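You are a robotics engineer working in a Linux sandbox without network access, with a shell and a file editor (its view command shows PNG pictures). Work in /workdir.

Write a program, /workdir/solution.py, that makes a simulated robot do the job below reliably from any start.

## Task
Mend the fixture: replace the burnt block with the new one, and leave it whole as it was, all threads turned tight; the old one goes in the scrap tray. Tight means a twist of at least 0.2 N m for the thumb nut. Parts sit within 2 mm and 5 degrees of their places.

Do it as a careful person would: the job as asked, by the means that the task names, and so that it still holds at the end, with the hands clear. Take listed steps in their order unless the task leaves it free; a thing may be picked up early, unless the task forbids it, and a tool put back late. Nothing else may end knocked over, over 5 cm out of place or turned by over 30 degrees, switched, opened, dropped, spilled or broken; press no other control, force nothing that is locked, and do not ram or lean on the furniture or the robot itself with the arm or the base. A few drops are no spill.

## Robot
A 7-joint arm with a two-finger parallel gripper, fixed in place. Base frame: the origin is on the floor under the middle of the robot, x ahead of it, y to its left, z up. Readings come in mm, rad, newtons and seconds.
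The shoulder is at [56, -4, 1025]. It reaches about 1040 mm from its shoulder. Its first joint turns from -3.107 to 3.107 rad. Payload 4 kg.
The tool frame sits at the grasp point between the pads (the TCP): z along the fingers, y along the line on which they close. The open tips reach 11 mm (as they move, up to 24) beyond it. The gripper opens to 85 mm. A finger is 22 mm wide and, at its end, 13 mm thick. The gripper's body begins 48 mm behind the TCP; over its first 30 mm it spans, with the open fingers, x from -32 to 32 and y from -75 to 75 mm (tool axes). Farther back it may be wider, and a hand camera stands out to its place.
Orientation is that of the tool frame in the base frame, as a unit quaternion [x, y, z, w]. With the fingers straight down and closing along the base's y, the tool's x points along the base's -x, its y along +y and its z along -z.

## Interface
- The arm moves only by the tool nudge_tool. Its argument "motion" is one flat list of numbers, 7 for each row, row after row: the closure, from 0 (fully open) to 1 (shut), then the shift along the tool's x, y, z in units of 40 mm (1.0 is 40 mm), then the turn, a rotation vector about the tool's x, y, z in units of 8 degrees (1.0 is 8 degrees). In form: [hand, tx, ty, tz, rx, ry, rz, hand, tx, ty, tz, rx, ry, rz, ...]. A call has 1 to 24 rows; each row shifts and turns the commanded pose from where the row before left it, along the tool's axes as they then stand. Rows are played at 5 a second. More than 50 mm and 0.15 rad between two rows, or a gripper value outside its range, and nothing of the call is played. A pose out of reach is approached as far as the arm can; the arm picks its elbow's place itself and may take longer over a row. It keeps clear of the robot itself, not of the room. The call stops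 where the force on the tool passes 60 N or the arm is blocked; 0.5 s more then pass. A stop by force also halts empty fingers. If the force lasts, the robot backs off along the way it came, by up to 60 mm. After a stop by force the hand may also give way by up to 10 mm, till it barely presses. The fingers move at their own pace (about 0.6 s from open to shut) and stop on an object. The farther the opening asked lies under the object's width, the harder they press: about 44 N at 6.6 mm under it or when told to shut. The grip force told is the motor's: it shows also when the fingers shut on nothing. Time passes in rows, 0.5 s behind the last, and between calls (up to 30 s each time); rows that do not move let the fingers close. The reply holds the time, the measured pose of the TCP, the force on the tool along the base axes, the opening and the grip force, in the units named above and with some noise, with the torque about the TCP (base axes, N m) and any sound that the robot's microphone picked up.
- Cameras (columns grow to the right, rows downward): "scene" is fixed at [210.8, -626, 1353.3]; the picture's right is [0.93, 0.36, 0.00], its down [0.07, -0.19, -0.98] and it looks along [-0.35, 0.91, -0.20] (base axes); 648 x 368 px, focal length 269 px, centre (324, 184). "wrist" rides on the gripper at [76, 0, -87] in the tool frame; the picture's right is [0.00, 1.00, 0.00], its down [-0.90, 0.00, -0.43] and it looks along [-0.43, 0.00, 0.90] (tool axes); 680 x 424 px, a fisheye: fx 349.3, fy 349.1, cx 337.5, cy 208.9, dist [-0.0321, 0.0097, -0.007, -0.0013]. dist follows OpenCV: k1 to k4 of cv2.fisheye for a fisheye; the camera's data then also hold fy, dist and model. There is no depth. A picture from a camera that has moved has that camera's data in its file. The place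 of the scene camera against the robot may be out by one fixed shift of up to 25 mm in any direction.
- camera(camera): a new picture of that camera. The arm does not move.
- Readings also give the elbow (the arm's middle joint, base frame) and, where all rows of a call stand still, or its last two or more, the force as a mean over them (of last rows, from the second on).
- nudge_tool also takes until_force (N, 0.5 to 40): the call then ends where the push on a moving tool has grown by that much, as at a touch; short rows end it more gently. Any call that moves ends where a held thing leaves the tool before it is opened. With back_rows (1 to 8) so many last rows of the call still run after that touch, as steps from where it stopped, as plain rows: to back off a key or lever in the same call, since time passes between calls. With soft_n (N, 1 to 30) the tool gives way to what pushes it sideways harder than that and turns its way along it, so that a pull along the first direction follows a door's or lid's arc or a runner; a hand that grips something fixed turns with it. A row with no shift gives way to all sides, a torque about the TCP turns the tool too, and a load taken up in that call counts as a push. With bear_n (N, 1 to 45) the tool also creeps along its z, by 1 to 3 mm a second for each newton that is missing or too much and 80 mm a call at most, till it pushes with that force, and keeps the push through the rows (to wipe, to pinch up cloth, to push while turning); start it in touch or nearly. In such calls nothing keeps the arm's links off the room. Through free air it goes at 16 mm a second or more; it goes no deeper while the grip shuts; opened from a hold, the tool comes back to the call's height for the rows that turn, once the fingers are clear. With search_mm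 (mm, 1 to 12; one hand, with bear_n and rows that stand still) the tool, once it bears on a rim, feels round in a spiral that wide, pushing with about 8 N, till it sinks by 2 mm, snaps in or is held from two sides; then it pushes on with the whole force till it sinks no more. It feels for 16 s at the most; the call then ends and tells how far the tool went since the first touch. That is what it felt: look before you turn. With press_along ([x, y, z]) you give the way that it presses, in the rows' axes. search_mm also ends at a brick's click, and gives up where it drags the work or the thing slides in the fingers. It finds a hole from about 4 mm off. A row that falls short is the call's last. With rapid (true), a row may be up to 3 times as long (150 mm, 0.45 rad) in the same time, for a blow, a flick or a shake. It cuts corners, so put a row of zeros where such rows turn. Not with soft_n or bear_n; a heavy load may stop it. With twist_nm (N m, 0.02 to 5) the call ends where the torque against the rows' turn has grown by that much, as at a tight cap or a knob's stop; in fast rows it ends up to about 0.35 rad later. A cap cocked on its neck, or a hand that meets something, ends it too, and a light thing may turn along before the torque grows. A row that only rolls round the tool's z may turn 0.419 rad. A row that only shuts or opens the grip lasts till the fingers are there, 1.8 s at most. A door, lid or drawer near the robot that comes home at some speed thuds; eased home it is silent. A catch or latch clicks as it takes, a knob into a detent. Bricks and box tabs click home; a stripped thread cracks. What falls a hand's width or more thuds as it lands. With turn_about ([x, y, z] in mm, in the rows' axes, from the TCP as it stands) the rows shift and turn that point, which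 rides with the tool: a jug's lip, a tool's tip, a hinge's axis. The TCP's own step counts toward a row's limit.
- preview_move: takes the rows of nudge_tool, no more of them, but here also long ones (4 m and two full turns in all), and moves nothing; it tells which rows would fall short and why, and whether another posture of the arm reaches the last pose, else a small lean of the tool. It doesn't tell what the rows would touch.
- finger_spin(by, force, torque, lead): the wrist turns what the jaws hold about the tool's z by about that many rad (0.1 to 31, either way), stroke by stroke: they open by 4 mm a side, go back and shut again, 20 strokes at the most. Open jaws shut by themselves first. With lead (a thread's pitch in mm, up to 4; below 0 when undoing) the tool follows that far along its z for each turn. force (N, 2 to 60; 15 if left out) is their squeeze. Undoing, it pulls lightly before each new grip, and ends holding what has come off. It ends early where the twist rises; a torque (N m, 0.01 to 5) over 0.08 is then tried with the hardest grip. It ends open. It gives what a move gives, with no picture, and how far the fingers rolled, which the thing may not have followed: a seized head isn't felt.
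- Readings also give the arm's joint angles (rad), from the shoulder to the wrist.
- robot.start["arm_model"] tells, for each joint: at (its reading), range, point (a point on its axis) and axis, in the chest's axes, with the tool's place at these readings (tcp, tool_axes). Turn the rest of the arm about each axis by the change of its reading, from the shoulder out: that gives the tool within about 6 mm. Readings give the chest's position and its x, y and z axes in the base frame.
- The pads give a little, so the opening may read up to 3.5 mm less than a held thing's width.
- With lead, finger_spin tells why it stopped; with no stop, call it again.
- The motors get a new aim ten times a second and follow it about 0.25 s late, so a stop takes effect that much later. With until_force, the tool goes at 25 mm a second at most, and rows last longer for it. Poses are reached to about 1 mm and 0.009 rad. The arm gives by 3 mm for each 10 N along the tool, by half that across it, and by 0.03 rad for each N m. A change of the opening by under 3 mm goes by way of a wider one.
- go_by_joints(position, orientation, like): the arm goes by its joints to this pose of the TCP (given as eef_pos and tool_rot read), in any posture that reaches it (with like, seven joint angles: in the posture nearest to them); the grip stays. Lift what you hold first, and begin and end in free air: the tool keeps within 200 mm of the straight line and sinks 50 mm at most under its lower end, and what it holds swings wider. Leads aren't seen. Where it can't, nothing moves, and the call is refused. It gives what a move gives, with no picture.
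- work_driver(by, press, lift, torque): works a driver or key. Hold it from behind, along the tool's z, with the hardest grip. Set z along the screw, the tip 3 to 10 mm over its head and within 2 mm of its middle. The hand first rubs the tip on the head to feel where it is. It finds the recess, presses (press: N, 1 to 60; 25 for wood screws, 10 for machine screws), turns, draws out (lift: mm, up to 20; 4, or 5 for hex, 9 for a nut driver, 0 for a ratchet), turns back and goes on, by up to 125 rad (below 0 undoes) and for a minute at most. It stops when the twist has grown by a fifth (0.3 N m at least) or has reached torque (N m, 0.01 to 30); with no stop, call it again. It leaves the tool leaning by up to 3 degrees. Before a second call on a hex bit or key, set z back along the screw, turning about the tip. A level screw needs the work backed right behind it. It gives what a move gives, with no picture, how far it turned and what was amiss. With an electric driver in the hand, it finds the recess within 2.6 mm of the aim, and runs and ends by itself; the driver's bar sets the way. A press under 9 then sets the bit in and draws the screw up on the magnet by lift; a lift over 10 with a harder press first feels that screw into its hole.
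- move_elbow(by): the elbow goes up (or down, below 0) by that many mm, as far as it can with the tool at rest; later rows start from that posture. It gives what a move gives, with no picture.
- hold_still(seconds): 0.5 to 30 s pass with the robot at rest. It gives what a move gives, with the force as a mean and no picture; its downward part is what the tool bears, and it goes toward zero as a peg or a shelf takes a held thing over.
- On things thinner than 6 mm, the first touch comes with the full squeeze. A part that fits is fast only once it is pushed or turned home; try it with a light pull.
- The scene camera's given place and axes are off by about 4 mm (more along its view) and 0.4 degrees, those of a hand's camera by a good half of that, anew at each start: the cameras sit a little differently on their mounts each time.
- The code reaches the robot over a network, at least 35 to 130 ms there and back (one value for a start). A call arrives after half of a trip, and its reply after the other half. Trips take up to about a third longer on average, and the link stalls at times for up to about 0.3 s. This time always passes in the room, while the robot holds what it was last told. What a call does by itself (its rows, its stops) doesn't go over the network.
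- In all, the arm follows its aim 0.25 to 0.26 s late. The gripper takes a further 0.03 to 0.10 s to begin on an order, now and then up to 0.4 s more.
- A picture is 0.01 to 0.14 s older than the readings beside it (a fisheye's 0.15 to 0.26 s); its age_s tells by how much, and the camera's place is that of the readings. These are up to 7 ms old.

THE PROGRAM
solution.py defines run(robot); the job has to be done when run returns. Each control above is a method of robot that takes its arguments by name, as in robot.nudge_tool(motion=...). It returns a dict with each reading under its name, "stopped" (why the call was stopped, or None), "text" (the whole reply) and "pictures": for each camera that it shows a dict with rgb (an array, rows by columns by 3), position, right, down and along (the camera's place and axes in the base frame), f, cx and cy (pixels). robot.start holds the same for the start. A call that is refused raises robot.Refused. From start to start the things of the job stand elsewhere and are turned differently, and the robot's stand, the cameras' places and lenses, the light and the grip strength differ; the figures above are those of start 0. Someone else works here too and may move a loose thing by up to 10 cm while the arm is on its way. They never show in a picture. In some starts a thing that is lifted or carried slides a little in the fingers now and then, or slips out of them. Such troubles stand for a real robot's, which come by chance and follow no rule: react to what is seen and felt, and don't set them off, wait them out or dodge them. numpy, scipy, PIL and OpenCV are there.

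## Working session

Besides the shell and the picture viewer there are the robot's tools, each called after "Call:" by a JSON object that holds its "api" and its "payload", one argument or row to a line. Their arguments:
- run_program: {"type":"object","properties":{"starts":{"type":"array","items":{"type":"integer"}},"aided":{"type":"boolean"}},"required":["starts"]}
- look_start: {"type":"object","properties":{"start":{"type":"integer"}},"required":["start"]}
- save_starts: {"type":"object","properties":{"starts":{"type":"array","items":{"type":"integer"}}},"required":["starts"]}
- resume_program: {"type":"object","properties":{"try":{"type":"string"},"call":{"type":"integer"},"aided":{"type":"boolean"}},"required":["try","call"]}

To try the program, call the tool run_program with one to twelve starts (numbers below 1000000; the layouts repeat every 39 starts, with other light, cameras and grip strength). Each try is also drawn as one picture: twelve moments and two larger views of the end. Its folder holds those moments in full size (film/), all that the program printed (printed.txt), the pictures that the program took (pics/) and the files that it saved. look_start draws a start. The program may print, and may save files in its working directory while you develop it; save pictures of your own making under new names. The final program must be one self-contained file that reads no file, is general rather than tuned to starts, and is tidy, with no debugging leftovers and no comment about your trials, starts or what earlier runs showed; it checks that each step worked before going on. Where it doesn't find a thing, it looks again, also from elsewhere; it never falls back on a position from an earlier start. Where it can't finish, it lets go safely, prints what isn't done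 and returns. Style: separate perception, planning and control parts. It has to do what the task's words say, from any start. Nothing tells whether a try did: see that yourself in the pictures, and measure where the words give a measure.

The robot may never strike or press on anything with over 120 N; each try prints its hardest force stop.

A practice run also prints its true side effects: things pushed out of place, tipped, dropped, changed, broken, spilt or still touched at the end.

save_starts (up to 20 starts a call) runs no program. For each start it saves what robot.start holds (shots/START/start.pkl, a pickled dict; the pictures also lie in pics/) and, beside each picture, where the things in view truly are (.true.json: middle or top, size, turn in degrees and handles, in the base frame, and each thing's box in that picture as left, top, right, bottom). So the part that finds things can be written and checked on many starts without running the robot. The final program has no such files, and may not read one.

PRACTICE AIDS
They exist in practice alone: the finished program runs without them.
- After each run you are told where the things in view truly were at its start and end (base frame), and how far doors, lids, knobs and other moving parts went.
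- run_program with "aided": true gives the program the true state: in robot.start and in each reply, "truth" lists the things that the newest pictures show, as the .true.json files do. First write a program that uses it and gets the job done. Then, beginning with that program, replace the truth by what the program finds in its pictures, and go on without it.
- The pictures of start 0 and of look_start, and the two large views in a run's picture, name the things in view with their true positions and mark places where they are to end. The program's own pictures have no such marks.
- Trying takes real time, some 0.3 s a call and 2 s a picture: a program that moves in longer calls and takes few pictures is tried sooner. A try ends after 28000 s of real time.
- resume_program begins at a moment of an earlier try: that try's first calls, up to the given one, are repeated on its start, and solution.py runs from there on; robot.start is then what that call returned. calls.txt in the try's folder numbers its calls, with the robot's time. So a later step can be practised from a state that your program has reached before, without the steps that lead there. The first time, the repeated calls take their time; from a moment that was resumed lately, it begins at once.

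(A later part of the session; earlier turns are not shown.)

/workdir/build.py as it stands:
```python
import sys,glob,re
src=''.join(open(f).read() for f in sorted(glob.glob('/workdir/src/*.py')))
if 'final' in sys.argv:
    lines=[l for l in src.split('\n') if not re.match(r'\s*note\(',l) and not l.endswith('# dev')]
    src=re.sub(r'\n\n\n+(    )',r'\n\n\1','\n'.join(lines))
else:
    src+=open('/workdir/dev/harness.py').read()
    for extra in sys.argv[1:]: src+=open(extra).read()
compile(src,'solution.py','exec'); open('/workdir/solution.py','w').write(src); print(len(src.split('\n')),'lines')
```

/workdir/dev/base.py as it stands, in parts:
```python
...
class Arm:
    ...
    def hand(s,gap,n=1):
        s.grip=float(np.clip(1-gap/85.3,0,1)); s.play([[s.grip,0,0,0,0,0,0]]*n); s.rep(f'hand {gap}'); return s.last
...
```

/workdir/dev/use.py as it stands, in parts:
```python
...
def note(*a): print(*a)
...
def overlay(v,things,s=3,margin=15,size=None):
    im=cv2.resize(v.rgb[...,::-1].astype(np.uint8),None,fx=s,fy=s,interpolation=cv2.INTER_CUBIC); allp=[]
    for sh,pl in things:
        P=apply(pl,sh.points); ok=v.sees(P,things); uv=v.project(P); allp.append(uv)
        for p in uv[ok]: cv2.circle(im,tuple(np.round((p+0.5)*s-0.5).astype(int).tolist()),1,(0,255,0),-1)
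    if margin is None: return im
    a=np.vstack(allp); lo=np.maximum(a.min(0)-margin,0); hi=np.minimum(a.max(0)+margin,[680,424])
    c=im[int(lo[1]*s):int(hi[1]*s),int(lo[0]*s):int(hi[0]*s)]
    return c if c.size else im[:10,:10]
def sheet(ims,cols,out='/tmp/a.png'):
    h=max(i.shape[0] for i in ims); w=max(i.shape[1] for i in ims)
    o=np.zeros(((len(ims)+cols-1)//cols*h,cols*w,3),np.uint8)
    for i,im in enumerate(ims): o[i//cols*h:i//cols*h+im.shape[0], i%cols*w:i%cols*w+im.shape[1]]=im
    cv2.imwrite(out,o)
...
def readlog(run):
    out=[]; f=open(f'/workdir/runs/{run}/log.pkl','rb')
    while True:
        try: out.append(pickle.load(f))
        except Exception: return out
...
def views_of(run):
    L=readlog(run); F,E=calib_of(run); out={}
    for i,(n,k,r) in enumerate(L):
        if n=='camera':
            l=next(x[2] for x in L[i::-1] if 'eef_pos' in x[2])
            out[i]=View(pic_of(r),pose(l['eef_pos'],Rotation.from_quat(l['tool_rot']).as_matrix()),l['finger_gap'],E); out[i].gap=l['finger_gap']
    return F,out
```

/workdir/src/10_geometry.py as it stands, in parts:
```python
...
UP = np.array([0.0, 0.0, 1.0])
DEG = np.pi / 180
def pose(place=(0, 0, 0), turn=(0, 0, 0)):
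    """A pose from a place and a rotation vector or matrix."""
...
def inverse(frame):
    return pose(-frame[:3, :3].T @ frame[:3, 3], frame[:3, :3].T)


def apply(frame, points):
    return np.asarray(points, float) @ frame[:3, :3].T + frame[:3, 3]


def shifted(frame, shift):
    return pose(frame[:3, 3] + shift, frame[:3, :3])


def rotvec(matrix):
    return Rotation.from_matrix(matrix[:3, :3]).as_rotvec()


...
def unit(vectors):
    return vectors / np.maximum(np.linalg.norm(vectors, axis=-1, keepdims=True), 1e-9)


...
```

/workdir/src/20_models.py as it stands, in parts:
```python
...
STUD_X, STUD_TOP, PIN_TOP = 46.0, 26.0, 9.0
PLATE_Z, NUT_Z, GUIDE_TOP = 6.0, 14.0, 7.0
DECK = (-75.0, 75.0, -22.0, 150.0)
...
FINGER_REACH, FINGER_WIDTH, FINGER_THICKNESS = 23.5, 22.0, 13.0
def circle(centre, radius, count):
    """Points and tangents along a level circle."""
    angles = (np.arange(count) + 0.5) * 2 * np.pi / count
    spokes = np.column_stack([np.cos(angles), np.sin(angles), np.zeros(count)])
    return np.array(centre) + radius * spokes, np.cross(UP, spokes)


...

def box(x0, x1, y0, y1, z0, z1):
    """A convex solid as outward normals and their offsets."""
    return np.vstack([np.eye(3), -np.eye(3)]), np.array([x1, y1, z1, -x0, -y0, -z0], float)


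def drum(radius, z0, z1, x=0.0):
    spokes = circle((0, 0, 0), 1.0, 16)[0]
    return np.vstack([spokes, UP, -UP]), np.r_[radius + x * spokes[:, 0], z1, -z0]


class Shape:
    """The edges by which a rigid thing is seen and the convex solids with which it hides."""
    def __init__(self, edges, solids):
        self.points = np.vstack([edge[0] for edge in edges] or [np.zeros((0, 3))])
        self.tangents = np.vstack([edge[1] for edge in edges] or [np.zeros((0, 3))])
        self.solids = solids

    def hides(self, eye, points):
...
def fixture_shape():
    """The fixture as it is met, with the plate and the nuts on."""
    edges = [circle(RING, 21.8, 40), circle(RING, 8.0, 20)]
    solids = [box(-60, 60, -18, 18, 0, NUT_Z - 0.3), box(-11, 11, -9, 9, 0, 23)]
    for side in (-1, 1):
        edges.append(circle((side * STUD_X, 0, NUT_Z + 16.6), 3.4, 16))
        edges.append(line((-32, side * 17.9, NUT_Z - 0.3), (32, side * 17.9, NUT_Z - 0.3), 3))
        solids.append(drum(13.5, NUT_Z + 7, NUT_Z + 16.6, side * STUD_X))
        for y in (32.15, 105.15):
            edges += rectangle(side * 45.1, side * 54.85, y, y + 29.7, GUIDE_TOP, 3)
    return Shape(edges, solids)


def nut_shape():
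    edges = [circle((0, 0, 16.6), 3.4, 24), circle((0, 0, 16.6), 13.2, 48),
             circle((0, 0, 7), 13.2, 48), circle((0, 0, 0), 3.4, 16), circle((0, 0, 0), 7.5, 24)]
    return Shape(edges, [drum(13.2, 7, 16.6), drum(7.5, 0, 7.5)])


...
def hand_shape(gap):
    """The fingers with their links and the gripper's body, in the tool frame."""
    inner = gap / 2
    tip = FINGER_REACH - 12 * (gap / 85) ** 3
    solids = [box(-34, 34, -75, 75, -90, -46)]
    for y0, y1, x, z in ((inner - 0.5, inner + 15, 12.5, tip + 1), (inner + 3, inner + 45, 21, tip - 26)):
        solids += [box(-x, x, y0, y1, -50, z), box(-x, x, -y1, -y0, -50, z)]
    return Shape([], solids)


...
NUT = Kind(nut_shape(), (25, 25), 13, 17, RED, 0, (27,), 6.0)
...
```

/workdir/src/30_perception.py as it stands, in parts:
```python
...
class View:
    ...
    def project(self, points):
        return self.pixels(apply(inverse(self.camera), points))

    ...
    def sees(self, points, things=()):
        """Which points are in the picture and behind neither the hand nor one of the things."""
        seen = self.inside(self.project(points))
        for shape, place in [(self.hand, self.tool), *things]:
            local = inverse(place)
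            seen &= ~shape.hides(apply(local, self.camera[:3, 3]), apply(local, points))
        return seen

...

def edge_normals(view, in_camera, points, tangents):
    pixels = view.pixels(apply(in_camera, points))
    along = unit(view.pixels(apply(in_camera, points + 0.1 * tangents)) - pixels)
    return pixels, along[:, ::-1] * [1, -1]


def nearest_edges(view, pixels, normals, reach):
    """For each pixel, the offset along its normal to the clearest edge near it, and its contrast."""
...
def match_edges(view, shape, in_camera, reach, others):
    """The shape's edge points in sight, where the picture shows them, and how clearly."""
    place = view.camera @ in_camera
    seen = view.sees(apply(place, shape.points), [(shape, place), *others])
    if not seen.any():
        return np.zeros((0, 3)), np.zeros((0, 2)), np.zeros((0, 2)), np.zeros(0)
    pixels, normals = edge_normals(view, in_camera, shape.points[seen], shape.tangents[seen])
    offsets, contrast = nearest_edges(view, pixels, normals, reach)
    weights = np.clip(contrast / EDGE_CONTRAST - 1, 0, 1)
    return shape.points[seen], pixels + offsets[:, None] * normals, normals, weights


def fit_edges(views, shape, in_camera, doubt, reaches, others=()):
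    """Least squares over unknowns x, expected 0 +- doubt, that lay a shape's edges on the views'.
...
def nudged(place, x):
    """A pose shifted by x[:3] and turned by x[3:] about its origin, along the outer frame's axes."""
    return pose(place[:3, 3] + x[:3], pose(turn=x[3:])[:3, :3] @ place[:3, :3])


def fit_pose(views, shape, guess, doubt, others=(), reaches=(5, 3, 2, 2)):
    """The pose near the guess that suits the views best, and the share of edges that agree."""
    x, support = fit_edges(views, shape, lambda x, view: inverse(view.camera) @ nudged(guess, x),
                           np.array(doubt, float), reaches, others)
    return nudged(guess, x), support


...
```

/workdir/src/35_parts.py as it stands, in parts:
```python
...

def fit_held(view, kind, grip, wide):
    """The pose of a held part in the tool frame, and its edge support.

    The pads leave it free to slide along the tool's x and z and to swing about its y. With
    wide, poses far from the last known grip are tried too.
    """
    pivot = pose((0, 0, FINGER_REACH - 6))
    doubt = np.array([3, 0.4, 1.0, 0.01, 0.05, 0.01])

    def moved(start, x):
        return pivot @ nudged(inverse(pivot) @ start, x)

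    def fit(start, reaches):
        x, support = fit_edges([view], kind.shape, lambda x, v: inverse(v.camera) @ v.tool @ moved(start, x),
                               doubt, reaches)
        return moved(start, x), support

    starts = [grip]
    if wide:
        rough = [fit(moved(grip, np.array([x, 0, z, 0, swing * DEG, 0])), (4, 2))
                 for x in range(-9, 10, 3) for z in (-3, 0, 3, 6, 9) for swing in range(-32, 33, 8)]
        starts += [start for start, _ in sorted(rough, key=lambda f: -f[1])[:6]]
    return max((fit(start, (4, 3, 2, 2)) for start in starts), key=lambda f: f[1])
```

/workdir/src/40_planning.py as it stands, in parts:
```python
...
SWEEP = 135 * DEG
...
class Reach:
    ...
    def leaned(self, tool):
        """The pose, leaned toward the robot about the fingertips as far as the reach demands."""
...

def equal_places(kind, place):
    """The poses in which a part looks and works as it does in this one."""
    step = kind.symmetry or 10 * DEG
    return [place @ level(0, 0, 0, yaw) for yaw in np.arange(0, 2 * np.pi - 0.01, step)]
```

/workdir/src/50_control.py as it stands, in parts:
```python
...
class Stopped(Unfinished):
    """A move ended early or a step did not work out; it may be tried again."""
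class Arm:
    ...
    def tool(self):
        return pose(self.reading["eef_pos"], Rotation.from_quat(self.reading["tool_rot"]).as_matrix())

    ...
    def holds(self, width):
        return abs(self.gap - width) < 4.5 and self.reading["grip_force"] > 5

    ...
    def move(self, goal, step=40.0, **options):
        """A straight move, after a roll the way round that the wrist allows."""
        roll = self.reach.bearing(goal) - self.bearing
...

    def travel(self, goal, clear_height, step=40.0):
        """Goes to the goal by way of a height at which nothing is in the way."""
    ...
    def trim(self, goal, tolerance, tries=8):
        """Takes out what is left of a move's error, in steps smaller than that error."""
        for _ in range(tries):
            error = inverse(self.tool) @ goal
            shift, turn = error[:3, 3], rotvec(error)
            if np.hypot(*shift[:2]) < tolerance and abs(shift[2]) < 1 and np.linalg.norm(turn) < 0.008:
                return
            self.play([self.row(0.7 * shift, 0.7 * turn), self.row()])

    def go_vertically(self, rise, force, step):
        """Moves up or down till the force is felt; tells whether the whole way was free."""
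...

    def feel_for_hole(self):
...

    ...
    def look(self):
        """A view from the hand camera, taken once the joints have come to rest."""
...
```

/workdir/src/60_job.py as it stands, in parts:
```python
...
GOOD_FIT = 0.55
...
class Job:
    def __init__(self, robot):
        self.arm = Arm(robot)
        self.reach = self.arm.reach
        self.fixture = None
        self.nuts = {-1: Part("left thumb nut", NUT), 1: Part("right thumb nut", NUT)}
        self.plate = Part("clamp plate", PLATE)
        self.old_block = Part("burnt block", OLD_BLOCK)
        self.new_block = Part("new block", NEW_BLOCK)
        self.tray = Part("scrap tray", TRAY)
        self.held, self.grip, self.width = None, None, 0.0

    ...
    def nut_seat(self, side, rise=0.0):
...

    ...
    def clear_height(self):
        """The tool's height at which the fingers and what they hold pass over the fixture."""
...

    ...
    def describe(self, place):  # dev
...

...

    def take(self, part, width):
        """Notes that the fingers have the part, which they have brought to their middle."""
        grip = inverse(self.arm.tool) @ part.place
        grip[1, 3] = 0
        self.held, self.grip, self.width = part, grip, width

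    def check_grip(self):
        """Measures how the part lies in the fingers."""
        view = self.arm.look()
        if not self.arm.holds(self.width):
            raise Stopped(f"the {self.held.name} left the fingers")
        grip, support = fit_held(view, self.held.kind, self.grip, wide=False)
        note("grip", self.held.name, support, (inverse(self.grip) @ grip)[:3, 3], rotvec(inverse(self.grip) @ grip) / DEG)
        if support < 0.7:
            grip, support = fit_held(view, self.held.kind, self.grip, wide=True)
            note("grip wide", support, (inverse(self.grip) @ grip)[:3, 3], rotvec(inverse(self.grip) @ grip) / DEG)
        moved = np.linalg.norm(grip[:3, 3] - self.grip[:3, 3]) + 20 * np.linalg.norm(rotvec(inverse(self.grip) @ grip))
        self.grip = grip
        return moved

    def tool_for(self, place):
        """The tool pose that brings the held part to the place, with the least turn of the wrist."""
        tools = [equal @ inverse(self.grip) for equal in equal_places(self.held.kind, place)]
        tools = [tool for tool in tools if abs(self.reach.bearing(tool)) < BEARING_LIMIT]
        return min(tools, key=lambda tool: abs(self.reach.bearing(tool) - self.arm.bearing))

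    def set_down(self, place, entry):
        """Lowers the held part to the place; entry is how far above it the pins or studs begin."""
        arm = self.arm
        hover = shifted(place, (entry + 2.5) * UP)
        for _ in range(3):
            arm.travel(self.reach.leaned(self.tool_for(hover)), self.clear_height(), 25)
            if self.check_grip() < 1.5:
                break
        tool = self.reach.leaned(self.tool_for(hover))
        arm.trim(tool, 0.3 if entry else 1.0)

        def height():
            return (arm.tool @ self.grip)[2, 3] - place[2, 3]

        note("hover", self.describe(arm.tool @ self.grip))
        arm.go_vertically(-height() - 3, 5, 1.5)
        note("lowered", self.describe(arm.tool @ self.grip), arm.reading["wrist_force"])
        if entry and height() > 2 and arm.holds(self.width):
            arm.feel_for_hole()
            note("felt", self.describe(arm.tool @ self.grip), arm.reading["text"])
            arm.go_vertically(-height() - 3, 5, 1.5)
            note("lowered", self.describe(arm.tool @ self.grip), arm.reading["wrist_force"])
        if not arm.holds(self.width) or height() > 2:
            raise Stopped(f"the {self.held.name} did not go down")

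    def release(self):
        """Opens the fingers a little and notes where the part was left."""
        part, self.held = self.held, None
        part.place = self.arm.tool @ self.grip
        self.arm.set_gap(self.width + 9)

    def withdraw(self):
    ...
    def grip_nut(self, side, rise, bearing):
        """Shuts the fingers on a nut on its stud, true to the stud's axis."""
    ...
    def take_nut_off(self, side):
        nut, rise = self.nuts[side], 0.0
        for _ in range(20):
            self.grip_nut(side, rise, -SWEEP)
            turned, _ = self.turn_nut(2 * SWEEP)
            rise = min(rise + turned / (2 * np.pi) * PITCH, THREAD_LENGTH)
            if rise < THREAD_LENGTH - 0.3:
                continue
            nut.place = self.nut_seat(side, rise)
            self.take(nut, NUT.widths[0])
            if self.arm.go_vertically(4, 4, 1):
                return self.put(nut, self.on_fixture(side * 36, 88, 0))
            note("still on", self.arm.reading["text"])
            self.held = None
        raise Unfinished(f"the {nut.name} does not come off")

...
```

View /tmp/a.png

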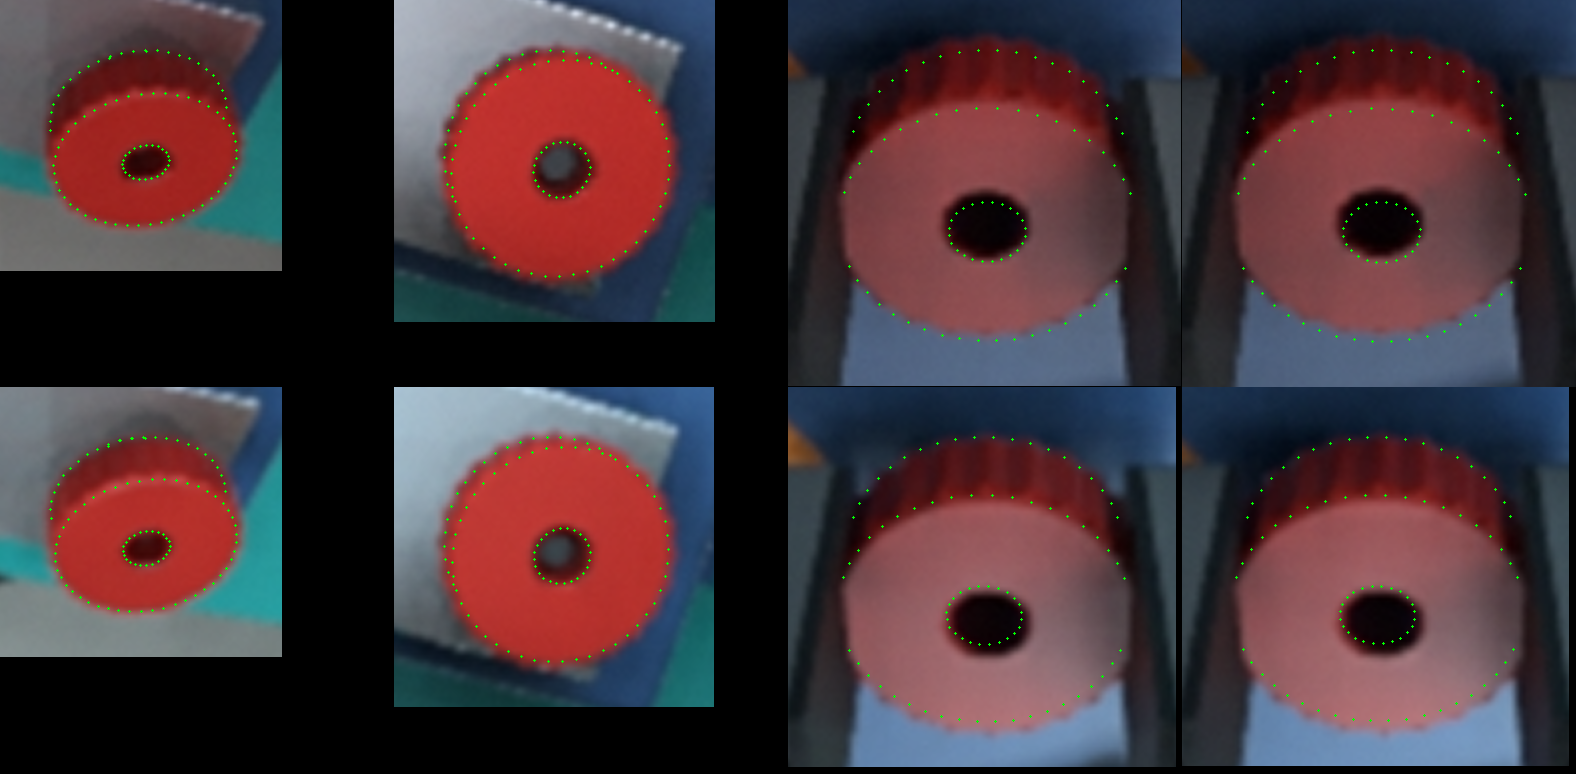

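```bash
cd /workdir && cat >> dev/use.py <<'E'
from scipy.optimize import least_squares
def dimfit(make,m0,items,reaches=(3,2,2),free=None):
    """items: (view, pose, doubt6, others). make(m)->Shape with fixed sample count"""
    m=np.array(m0,float); X=[np.zeros(6) for _ in items]
    for reach in reaches:
        sh=make(m); obs=[]
        for (v,pl,db,oth),x in zip(items,X):
            p=nudged(pl,x); seen=v.sees(apply(p,sh.points),[(sh,p),*oth]); ic=inverse(v.camera)@p
            px,n=edge_normals(v,ic,sh.points[seen],sh.tangents[seen]); off,c=nearest_edges(v,px,n,reach); ok=c>10
            obs.append((np.nonzero(seen)[0][ok],(px+off[:,None]*n)[ok],n[ok]))
        for _ in range(3):
            P=make(m).points; Pd=[make(m+1e-3*e).points for e in np.eye(len(m))]; N=len(m)+6*len(items); A=np.zeros((N,N)); b=np.zeros(N); R=[]
            for k,((v,pl,db,oth),(idx,q,n)) in enumerate(zip(items,obs)):
                f=lambda P,x:((v.project(apply(nudged(pl,x),P[idx]))-q)*n).sum(1)
                r=f(P,X[k]); J=np.array([(f(p,X[k])-r)/1e-3 for p in Pd]+[(f(P,X[k]+1e-5*e)-r)/1e-5 for e in np.eye(6)]).T
                w=1/(1+(r/(0.25*reach))**2); ii=np.r_[np.arange(len(m)),len(m)+6*k+np.arange(6)]
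                A[np.ix_(ii,ii)]+=J.T@(J*w[:,None]); b[ii]+=J.T@(w*r); R.append((idx,r))
            pr=np.r_[np.full(len(m),1/4.),np.concatenate([1/np.array(i[2],float)**2 for i in items])]
            d=-np.linalg.solve(A+np.diag(pr),b+pr*np.r_[m-m0,np.concatenate(X)]); m+=d[:len(m)]; X=[x+e for x,e in zip(X,d[len(m):].reshape(-1,6))]
    return m,X,R
E
python3 - <<'E'
s=open('/workdir/src/20_models.py').read()
s=s.replace("((inner - 0.5, inner + 15, 12.5, tip + 1),","((inner - 1.5, inner + 15, 12.5, tip + 1),")
open('/workdir/src/20_models.py','w').write(s)
E
cat > /tmp/t.py <<'E'
exec(open('/workdir/dev/use.py').read())
def make(m):
    br,tz,tr,bz,bR=m
    return Shape([circle((0,0,tz),br,24),circle((0,0,tz),tr,48),circle((0,0,bz),bR,48)],[drum(tr,bz,tz)])
stud=[];hand=[]
for run in ('012_start35','012_start42','012_start40','012_start50'):
    F,V=views_of(run); k=sorted(V)
    for i in k[3:9]:
        for s in(-46,46): stud.append((V[i],F@pose((s,0,14)),(.3,.3,.01,1e-4,1e-4,1e-4),[]))
    L=readlog(run); tz=[r['eef_pos'][2] for n,kk,r in L if kk.get('until_force')==5][0]-F[2,3]; print(tz)
    for i in k[9:11]: hand.append((V[i],V[i].tool@pose((0,0,tz),(np.pi,0,0)),(2,2,.01,.01,.01,1e-4),[]))
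m,X,R=dimfit(make,[3.4,16.6,13.2,7,13.2],stud); print(m)
m,X,R=dimfit(make,[3.4,16.6,13.2,7,13.2],hand,(4,3,2,2)); print(m)
m,X,R=dimfit(make,[3.4,16.6,13.2,7,13.2],stud+hand,(4,3,2,2)); print(m)
idx=np.concatenate([r[0] for r in R[-8:]]); r=np.concatenate([r[1] for r in R[-8:]])
print([(int(i),round(float(np.median(r[idx==i])),1)) for i in np.unique(idx)])
sh=make(m)
for v,pl,_,_ in hand:
    g,s=fit_pose([v],sh,pl,(3,3,3,.01,.01,1e-4)); print((inverse(v.tool)@g)[:3,3],(inverse(v.tool)@pl)[2,3].round(1),round(s,2))
E
python3 /tmp/t.py
```

```text
30.850000000000023
30.269999999999982
30.970000000000027
30.730000000000018
[ 3.49 16.45 13.83  8.17 13.85]
[ 3.81 17.89 13.31  7.67 13.62]
[ 3.54 16.53 13.82  8.04 13.83]
[(0, -0.1), (1, 0.1), (2, 0.4), (3, 0.3), (4, 0.7), (5, 0.9), (6, 0.5), (7, 1.5), (8, 1.6), (9, 1.6), (10, 1.6), (11, 1.3), (12, 1.3), (13, 1.2), (14, 1.0), (15, 0.9), (16, 1.2), (17, 0.7), (18, 0.6), (19, 0.4), (20, -0.1), (21, 0.0), (22, -0.2), (23, -0.1), (24, -0.4), (25, -1.0), (26, -1.6), (27, -1.4), (28, -1.3), (29, -1.4), (30, -1.4), (31, -1.4), (40, 0.1), (41, 1.0), (42, -0.0), (43, 0.5), (44, -0.1), (45, 0.2), (46, -0.0), (47, -0.2), (48, -0.2), (49, 0.1), (50, -0.2), (51, -0.1), (52, -0.1), (53, -0.1), (54, 0.1), (55, -0.6), (64, -2.2), (65, -0.1), (66, -0.7), (67, -0.1), (68, -0.7), (69, -0.0), (70, -0.2), (71, -0.7), (72, 1.2), (73, 1.0), (74, 2.0), (75, 1.7), (76, 1.3), (77, 1.7), (78, -0.1), (79, -0.4), (112, 0.3), (113, 0.7), (114, 0.8), (115, 1.1), (116, 0.9), (117, 1.3), (118, 1.3), (119, 1.0)]
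[ 0.34 -0.08 30.56] 30.9 0.6
[ 0.76 -0.18 30.49] 30.9 0.65
[-0.46  0.46 29.02] 30.3 0.71
[-0.99  0.49 29.58] 30.3 0.78
[ 0.38  0.28 29.45] 31.0 0.64
[ 0.04  0.19 29.68] 31.0 0.58
[-0.69 -0.79 29.17] 30.7 0.65
[-0.88 -0.79 29.43] 30.7 0.66
```

```bash
cd /workdir && cat >> /tmp/t.py <<'E'
ims=[]
for v,pl,_,_ in hand[::2]:
    g,s=fit_pose([v],sh,pl,(3,3,.01,.01,.01,1e-4)); print((inverse(v.tool)@g)[:3,3],round(s,2)); ims.append(overlay(v,[(sh,g)],s=5,margin=4))
for v,pl,_,_ in stud[4:12:2]: ims.append(overlay(v,[(sh,pl)],s=5,margin=4))
sheet(ims,4)
E
python3 /tmp/t.py | tail -4
```

```text
[ 0.08 -0.06 30.85] 0.59
[-1.65  0.43 30.28] 0.76
[-0.84  0.49 30.97] 0.5
[-2.21 -0.52 30.88] 0.54
```

View /tmp/a.png

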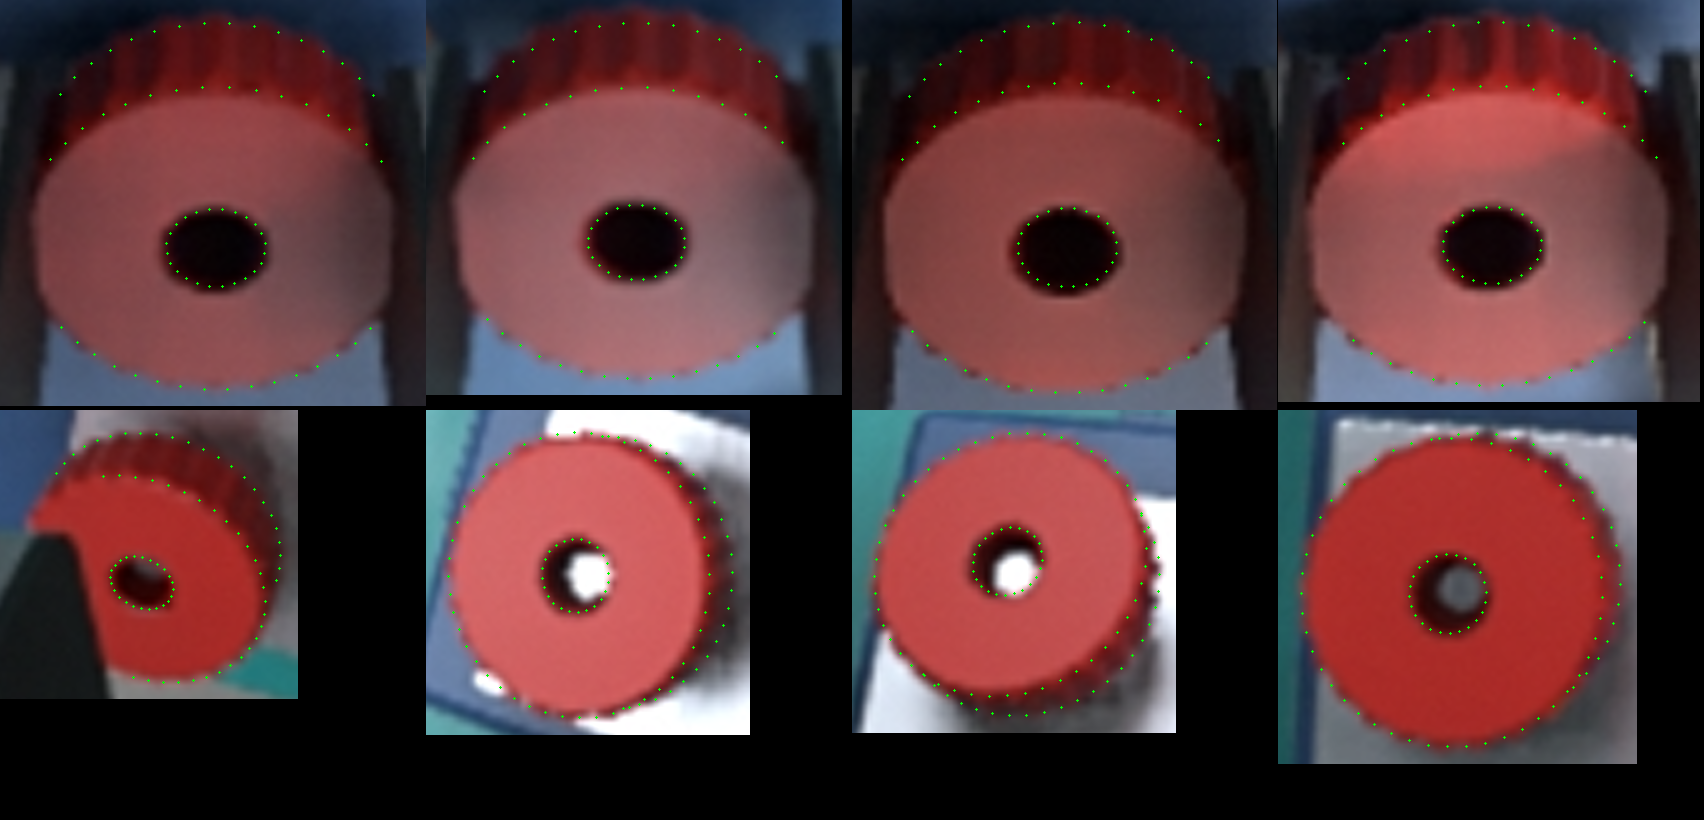

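```bash
cd /workdir && python3 - <<'E'
s=open('/workdir/src/20_models.py').read()
s=s.replace('''def box(x0''','''def rim(radius, z, side):
    """A circle round the z axis that is an edge only on its near (1) or its far (-1) side."""
    points, tangents = circle((0, 0, z), radius, 48)
    return points, tangents, side * np.cross(tangents, UP)


def box(x0''')
s=s.replace('''        self.solids = solids
''','''        self.facing = np.vstack([edge[2] if len(edge) > 2 else 0 * edge[0] for edge in edges] or [np.zeros((0, 3))])
        self.solids = solids
''')
open('/workdir/src/20_models.py','w').write(s)
s=open('/workdir/src/30_perception.py').read()
s=s.replace('''    seen = view.sees(apply(place, shape.points), [(shape, place), *others])
''','''    seen = edges_in_sight(view, shape, view.camera @ in_camera, others)
''').replace('''    place = view.camera @ in_camera
''','')
s=s.replace('''def edge_normals(''','''def edges_in_sight(view, shape, place, others):
    eye = apply(inverse(place), view.camera[:3, 3])
    facing = ((eye - shape.points) * shape.facing).sum(1) >= 0
    return facing & view.sees(apply(place, shape.points), [(shape, place), *others])


def edge_normals(''')
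open('/workdir/src/30_perception.py','w').write(s)
s=open('/workdir/dev/use.py').read()
s=s.replace("seen=v.sees(apply(p,sh.points),[(sh,p),*oth])","seen=edges_in_sight(v,sh,p,oth)").replace("ok=v.sees(P,things)","ok=edges_in_sight(v,sh,pl,things)")
open('/workdir/dev/use.py','w').write(s)
s=open('/tmp/t.py').read()
s=s.replace('''    br,tz,tr,bz,bR=m
    return Shape([circle((0,0,tz),br,24),circle((0,0,tz),tr,48),circle((0,0,bz),bR,48)],[drum(tr,bz,tz)])''','''    br,z0,cr,cz,fr,fz,bR,bz=m
    return Shape([circle((0,0,z0),br,24),rim(cr,cz,1),rim(fr,fz,-1),rim(bR,bz,1)],[drum(13,8.5,15.5)])''').replace("[3.4,16.6,13.2,7,13.2]","[3.7,16.8,13,17,13.8,16.3,13.8,8]")
open('/tmp/t.py','w').write(s)
E
python3 /tmp/t.py | tail -16 | cut -c1-900
```

```text
[ 3.49 16.56 14.08 17.03 13.92 16.14 13.79  8.04]
[ 3.81 17.85 13.15 17.49 13.81 17.21 13.75  7.87]
[ 3.56 16.62 14.14 17.3  13.92 16.17 13.77  7.93]
[(0, 0.3), (1, 0.7), (2, 0.9), (3, 0.9), (4, 1.0), (5, 0.9), (6, 0.7), (7, 1.1), (8, 1.0), (9, 0.9), (10, 1.0), (11, 0.9), (12, 0.8), (13, 0.5), (14, 0.5), (15, 0.5), (16, 0.5), (17, 0.5), (18, 0.5), (19, 0.7), (20, 0.3), (21, 0.5), (22, 0.5), (23, 0.3), (24, -0.8), (25, -0.5), (26, -0.8), (27, -0.6), (28, -0.6), (29, -0.8), (30, -0.9), (31, -0.6), (64, -2.3), (65, -0.9), (66, -0.0), (67, -1.3), (68, -0.4), (69, -0.1), (70, -0.2), (71, -1.0), (88, 0.2), (89, 0.8), (90, 0.1), (91, 0.7), (92, -0.0), (93, 0.4), (94, 0.1), (95, -0.1), (96, -0.1), (97, 0.2), (98, -0.2), (99, -0.0), (100, -0.1), (101, -0.0), (102, -0.1), (103, -1.1), (120, 1.6), (121, 1.8), (122, 2.4), (123, 2.0), (124, 1.7), (125, 2.4), (126, 1.5), (127, -0.2), (160, -0.5), (161, 1.0), (162, 1.6), (163, 1.5), (164, 1.3), (165, 1.5), (166, 1.6), (167, 1.7)]
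[ 1.47 -0.23 29.12] 30.9 0.71
[ 1.42 -0.24 29.56] 30.9 0.7
[ 0.8   0.45 27.48] 30.3 0.74
[-0.05  0.49 28.41] 30.3 0.76
[ 0.84  0.25 28.68] 31.0 0.63
[ 0.3   0.16 29.21] 31.0 0.61
[-0.37 -0.81 28.62] 30.7 0.7
[-0.55 -0.78 28.84] 30.7 0.7
[-0.09 -0.04 30.85] 0.61
[-1.76  0.41 30.28] 0.78
[-1.13  0.68 30.97] 0.54
[-2.4  -0.36 30.91] 0.68
```

```bash
cd /workdir && cat > /tmp/t2.py <<'E'
exec(open('/workdir/dev/use.py').read())
for run in ('012_start35','012_start42','012_start40','012_start50'):
    F,V=views_of(run); L=readlog(run); print(run)
    first=[i for i,(n,k,r) in enumerate(L) if k.get('until_force')==4][-1]
    for i in list(range(first-3,first+2))+list(range(sorted(V)[9]-2,sorted(V)[10]+4)):
        n,k,r=L[i]
        if 'eef_pos' not in r: continue
        T=pose(r['eef_pos'],Rotation.from_quat(r['tool_rot']).as_matrix())
        print(' ',i,n[:5],k.get('until_force',''),len(k.get('motion',[]))//7,apply(inverse(F),T[:3,3]),'stud in tool',apply(inverse(T),apply(F,(-46,0,20)))[:2] if i<first+2 else '',r['wrist_force'],r['finger_gap'])
    if run[-2:]=='42': break
E
python3 /tmp/t2.py
```

```text
012_start35
  118 nudge 5 5 [-35.24  88.73  30.25] stud in tool [ 87.5  -20.78] [0.3, -1.2, 1.6] 26.0
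  119 hold_  0 [-35.31  88.66  30.35] stud in tool [ 87.42 -20.82] [-0.1, -0.2, 0.3] 26.0
  120 nudge  3 [-34.95  88.45  63.05] stud in tool [ 90.16 -20.74] [0.3, 0.4, -0.6] 26.0
  121 nudge 4 24 [-36.23  87.88  30.35] stud in tool [ 86.37 -21.41] [-0.6, 0.2, 1.1] 26.0
  122 nudge  1 [-36.23  87.88  30.25] stud in tool [ 86.36 -21.41] [-0.1, -1.0, 0.4] 35.2
  75 nudge  2 [-36.3   87.95  33.45] stud in tool [ 85.69 -22.07] [-1.3, 0.5, -0.1] 26.0
  76 hold_  0 [-36.3   87.95  33.85] stud in tool [ 85.69 -22.08] [-1.1, 0.6, -0.9] 26.0
  78 nudge  1 [-35.45  90.64  30.85] stud in tool [ 88.99 -21.33] [-0.3, -0.3, 0.0] 26.0
  79 hold_  0 [-35.52  90.57  30.85] stud in tool [ 88.9  -21.38] [0.2, -0.7, 1.4] 26.0
  81 nudge  2 [-35.24  90.01  30.85] stud in tool [ 88.33 -21.78] [-0.3, 0.7, 2.8] 26.0
  82 nudge 5 5 [-35.03  89.79  30.85] stud in tool [ 88.2  -21.49] [-0.5, -0.8, 0.5] 26.0
  83 hold_  0 [-35.24  90.01  30.95] stud in tool [ 88.33 -21.76] [0.3, 0.6, -0.3] 26.0
012_start42
  161 nudge 5 6 [-33.96  92.07  30.37] stud in tool [ 89.95 -24.26] [-0.6, -1.9, 3.5] 25.9
  162 hold_  0 [-34.03  92.    30.27] stud in tool [ 89.86 -24.29] [-0.1, -1.5, 1.8] 25.9
  163 nudge  3 [-35.37  92.49  60.57] stud in tool [ 90.91 -25.65] [-0.3, 0.7, -0.6] 25.9
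  164 nudge 4 24 [-34.59  91.15  30.27] stud in tool [ 88.85 -24.49] [0.4, 0.1, 1.4] 25.9
  165 nudge  1 [-34.66  91.08  30.17] stud in tool [ 88.75 -24.53] [-1.6, 0.5, -0.2] 34.7
  76 nudge  2 [-35.94  90.09  33.77] stud in tool [ 87.28 -24.71] [0.6, -0.1, -0.6] 25.9
  77 hold_  0 [-35.87  90.02  34.27] stud in tool [ 87.24 -24.61] [0.5, -0.3, -0.9] 25.9
  79 nudge  1 [-34.59  89.31  30.07] stud in tool [ 86.93 -23.88] [-0.3, -1.0, 4.5] 25.9
  80 hold_  0 [-34.73  89.45  30.27] stud in tool [ 86.99 -23.97] [-0.4, 0.1, 2.5] 25.9
  81 hold_  0 [-34.8   89.52  30.27] stud in tool [ 87.09 -23.89] [-0.4, 0.3, 3.1] 25.9
  83 nudge  2 [-34.66  89.95  30.17] stud in tool [ 87.55 -23.97] [-1.7, -3.6, 7.5] 25.9
  84 nudge  2 [-34.73  89.88  30.07] stud in tool [ 87.57 -23.82] [-2.7, -2.5, 8.6] 25.9
  85 nudge  2 [-35.02  90.44  29.97] stud in tool [ 88.04 -24.09] [-2.4, -3.4, 10.5] 25.9
```

```bash
cd /workdir && cat > /tmp/t2.py <<'E'
exec(open('/workdir/dev/use.py').read())
def make(m):
    br,z0,cr,cz,fr,fz,bR,bz=m
    return Shape([circle((0,0,z0),br,24),rim(cr,cz,1),rim(fr,fz,-1),rim(bR,bz,1)],[drum(13,8.5,15.5)])
for run in ('012_start35','012_start42','012_start40','012_start50'):
    F,V=views_of(run); L=readlog(run); print(run); k9=sorted(V)[9]
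    first=[i for i,(n,k,r) in enumerate(L[:k9]) if k.get('until_force')==4][-1]
    for i in list(range(first-2,first+1)):
        n,k,r=L[i]
        T=pose(r['eef_pos'],Rotation.from_quat(r['tool_rot']).as_matrix())
        print(' ',i,n[:5],k.get('until_force',''),len(k.get('motion',[]))//7,apply(inverse(F),T[:3,3]),'stud in tool',apply(inverse(T),apply(F,(-46,0,28)))[:2],r['wrist_force'],r['finger_gap'])
    tz=[r['eef_pos'][2] for n,kk,r in L if kk.get('until_force')==5][0]-F[2,3]
    for i in sorted(V)[9:11]:
        v=V[i]; pl=v.tool@pose((0,0,tz),(np.pi,0,0)); out=[]
        for sh in (Shape([circle((0,0,16.9),3.8,48)],[]),make([3.7,16.8,13.3,16.9,13.85,16.3,13.8,8])):
            g,s=fit_pose([v],sh,pl,(3,3,.01,.001,.001,1e-4),(),(6,4,3,2,2)); out+=[apply(inverse(v.tool),apply(g,(0,0,8))),round(s,2)]
        print('  ',*out)
E
python3 /tmp/t2.py
```

```text
012_start35
  70 nudge  1 [-45.89   0.62  50.25] stud in tool [0.24 0.48] [0.5, 0.2, 0.7] 26.0
  71 nudge  12 [-45.68   1.11  51.25] stud in tool [ 1.13 -0.19] [-1.0, -0.5, -0.8] 26.0
  72 nudge 4 5 [-45.82   0.26  55.45] stud in tool [ 0.28 -0.04] [0.5, 0.8, 0.1] 26.0
   [-0.04 -0.14 22.85] 1.0 [-0.   -0.13 22.85] 0.84
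   [ 0.27 -0.19 22.84] 1.0 [ 0.31 -0.2  22.84] 0.88
012_start42
  71 nudge  1 [-45.62   0.42  50.07] stud in tool [-0.16  0.67] [2.6, 1.2, -0.3] 25.9
  72 nudge  12 [-45.97   0.77  52.27] stud in tool [ 0.85 -0.14] [1.8, -2.1, 1.5] 25.9
  73 nudge 4 5 [-46.25  -0.78  56.17] stud in tool [-0.66  0.16] [-0.1, 0.4, -0.6] 25.9
   [-1.38  0.37 22.28] 1.0 [-0.98  0.4  22.27] 0.56
   [-1.33  0.37 22.28] 1.0 [-1.12  0.43 22.28] 0.6
012_start40
  66 nudge  1 [-45.98  -0.77  49.77] stud in tool [-0.17 -0.85] [-2.5, -0.1, 0.0] 26.1
  67 nudge  12 [-45.63   0.29  52.17] stud in tool [0.34 0.2 ] [-1.9, -1.9, 1.5] 26.1
  68 nudge 4 5 [-45.06   0.29  55.07] stud in tool [0.51 0.75] [-0.2, -1.1, 0.2] 26.1
   [-1.02  0.32 22.97] 1.0 [-0.97  0.34 22.97] 0.78
   [-1.2   0.15 23.02] 1.0 [-1.18  0.15 23.02] 0.77
012_start50
  70 nudge  1 [-45.73  -0.45  49.83] stud in tool [-0.32 -0.41] [-1.7, -1.4, 0.3] 26.0
  71 nudge  12 [-45.94  -1.09  50.83] stud in tool [-1.07  0.18] [-2.5, 2.9, 0.1] 26.0
  72 nudge 4 5 [-45.73  -0.88  53.53] stud in tool [-0.87  0.32] [-4.1, 1.1, -2.0] 26.0
   [-2.33 -0.65 22.88] 0.98 [-2.17 -0.66 22.86] 0.77
   [-2.35 -0.7  22.94] 0.98 [-2.21 -0.74 22.92] 0.8
```

```bash
cd /workdir && python3 - <<'E'
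import re
def sub(f,a,b):
    s=open(f).read(); assert a in s,(f,a); open(f,'w').write(s.replace(a,b))
sub('src/20_models.py','''    edges = [circle((0, 0, 16.6), 3.4, 24), circle((0, 0, 16.6), 13.2, 48),
             circle((0, 0, 7), 13.2, 48), circle((0, 0, 0), 3.4, 16), circle((0, 0, 0), 7.5, 24)]
    return Shape(edges, [drum(13.2, 7, 16.6), drum(7.5, 0, 7.5)])''','''    edges = [circle((0, 0, 16.9), 3.65, 32), rim(13.4, 16.9, 1), rim(13.85, 16.3, -1), rim(13.8, 8.2, 1),
             circle((0, 0, 0), 3.4, 16), circle((0, 0, 0), 7.5, 24)]
    return Shape(edges, [drum(13.2, 8.2, 16.3), drum(7.5, 0, 8.7)])''')
sub('src/20_models.py','PLATE_Z, NUT_Z, GUIDE_TOP = 6.0, 14.0, 7.0','PLATE_Z, NUT_Z, GUIDE_TOP = 5.9, 13.8, 7.0')
sub('src/20_models.py','NUT_Z + 16.6), 3.4, 16','NUT_Z + 16.8), 3.45, 16')
sub('src/20_models.py','17.9, NUT_Z - 0.3), (32, side * 17.9, NUT_Z - 0.3)','17.9, NUT_Z - 0.1), (32, side * 17.9, NUT_Z - 0.1)')
s=open('src/35_parts.py').read()
s=s[:s.index('def fit_held')]+'''def slid(grip, x):
    """A held part's pose in the tool frame after a shift and a turn about the middle of the grip."""
    middle = pose((0, 0, FINGER_REACH - 6))
    return middle @ nudged(inverse(middle) @ grip, np.array(x, float))


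def fit_held(view, kind, grip, reaches=(6, 4, 3, 2, 2)):
    """The held part's pose in the tool frame, near the given one, and its edge support."""
    doubt = np.array([3, 0.5, 0.3, 0.005, 0.02, 0.01])
    x, support = fit_edges([view], kind.shape, lambda x, v: inverse(v.camera) @ v.tool @ slid(grip, x),
                           doubt, reaches)
    return slid(grip, x), support


def find_slide(view, kind, grip):
    """The best of the grips to which a part can slide or swing between the pads, and its support."""
    grips = [slid(grip, (x, 0, z, 0, swing * DEG, 0))
             for x in range(-9, 10, 3) for z in (-3, 0, 3, 6, 9) for swing in range(-30, 31, 6)]
    grips.sort(key=lambda start: -fit_held(view, kind, start, (4, 2))[1])
    return max(((start, fit_held(view, kind, start)[1]) for start in grips[:8]), key=lambda fit: fit[1])


'''
open('src/35_parts.py','w').write(s)
sub('src/40_planning.py','def equal_places','''def squared_up(kind, grip):
    """A part's pose in the tool frame once the pads have brought it to their middle and their planes."""
    across = grip[1, :3] * (np.abs(grip[1, :3]) == np.abs(grip[1, :3]).max() if kind.symmetry else [1, 1, 0])
    turn = np.cross(grip[:3, :3] @ unit(across), (0, 1, 0))
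    grip = slid(grip, (0, 0, 0, *turn))
    return shifted(grip, (0, -apply(grip, (0, 0, kind.top / 2))[1], 0))


def equal_places''')
sub('src/50_control.py','''            error = inverse(self.tool) @ goal
            shift, turn = error[:3, 3], rotvec(error)
            if np.hypot(*shift[:2]) < tolerance and abs(shift[2]) < 1 and np.linalg.norm(turn) < 0.008:
                return''','''            error = inverse(self.tool) @ goal
            shift, turn = error[:3, 3], rotvec(error)
            there = np.hypot(*shift[:2]) < tolerance and abs(shift[2]) < 1 and np.linalg.norm(turn) < 0.008
            if there or np.linalg.norm(self.reading["wrist_force"]) > 6:
                return''')
s=open('src/60_job.py').read()
a=s.index('    def take(self'); b=s.index('    def tool_for')
s=s[:a]+'''    def take(self, part, width):
        self.held, self.width = part, width
        self.grip = self.taken = squared_up(part.kind, inverse(self.arm.tool) @ part.place)

    def check_grip(self):
        """Measures how the part lies in the fingers."""
        view, kind = self.arm.look(), self.held.kind
        if not self.arm.holds(self.width):
            raise Stopped(f"the {self.held.name} left the fingers")
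        self.grip, support = fit_held(view, kind, self.taken)
        note("grip", self.held.name, support, self.grip[:3, 3], self.grip[:3, 3] - self.taken[:3, 3], rotvec(self.grip @ inverse(self.taken)) / DEG)
        if support < GOOD_FIT:
            start, better = find_slide(view, kind, self.taken)
            if better > support + 0.12:
                self.taken, self.grip = start, fit_held(view, kind, start)[0]
                note("SLID", better, self.grip[:3, 3], rotvec(self.grip @ inverse(self.taken)) / DEG)

'''+s[b:]
a=s.index('    def set_down'); b=s.index('    def release')
s=s[:a]+'''    def set_down(self, place, entry):
        """Lowers the held part to the place; entry is how far above it the pins or studs begin."""
        arm = self.arm

        def aim(height):
            return self.reach.leaned(self.tool_for(shifted(place, height * UP)))

        def height():
            return (arm.tool @ self.grip)[2, 3] - place[2, 3]

        arm.travel(aim(max(entry + 10, 14)), self.clear_height(), 25)
        self.check_grip()
        if entry:
            arm.move(aim(entry + 2), 3, until_force=5)
            arm.trim(aim(entry + 2), 0.3)
        else:
            arm.move(aim(5), 3, until_force=5)
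        note("hover", self.describe(arm.tool @ self.grip), arm.reading["wrist_force"])
        arm.go_vertically(-height() - 4, 5, 1.5)
        note("lowered", self.describe(arm.tool @ self.grip), arm.reading["wrist_force"])
        down = min(entry / 2, 3.5) if entry else 5.0
        if entry and height() > down and arm.holds(self.width):
            arm.feel_for_hole()
            note("felt", self.describe(arm.tool @ self.grip), arm.reading["wrist_force"])
            arm.go_vertically(-height() - 4, 5, 1.5)
            note("lowered", self.describe(arm.tool @ self.grip), arm.reading["wrist_force"])
        if not arm.holds(self.width) or height() > down:
            raise Stopped(f"the {self.held.name} did not go down")
        arm.look()  # dev

'''+s[b:]
s=s.replace("self.held, self.grip, self.width = None, None, 0.0","self.held, self.width, self.taken, self.grip = None, 0.0, None, None")
s=s.replace('''            self.grip_nut(side, rise, -SWEEP)
''','''            self.grip_nut(side, rise, -SWEEP)
            rise or self.arm.look()  # dev
            nut.place = self.nut_seat(side, rise)
            self.take(nut, NUT.widths[0])
            self.held = None
''').replace('''            nut.place = self.nut_seat(side, rise)
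            self.take(nut, NUT.widths[0])
            if self.arm.go_vertically(4, 4, 1):''','''            self.held = nut
            if self.arm.go_vertically(4, 4, 1):''')
open('src/60_job.py','w').write(s)
E
python3 build.py
```

```text
1169 lines
```

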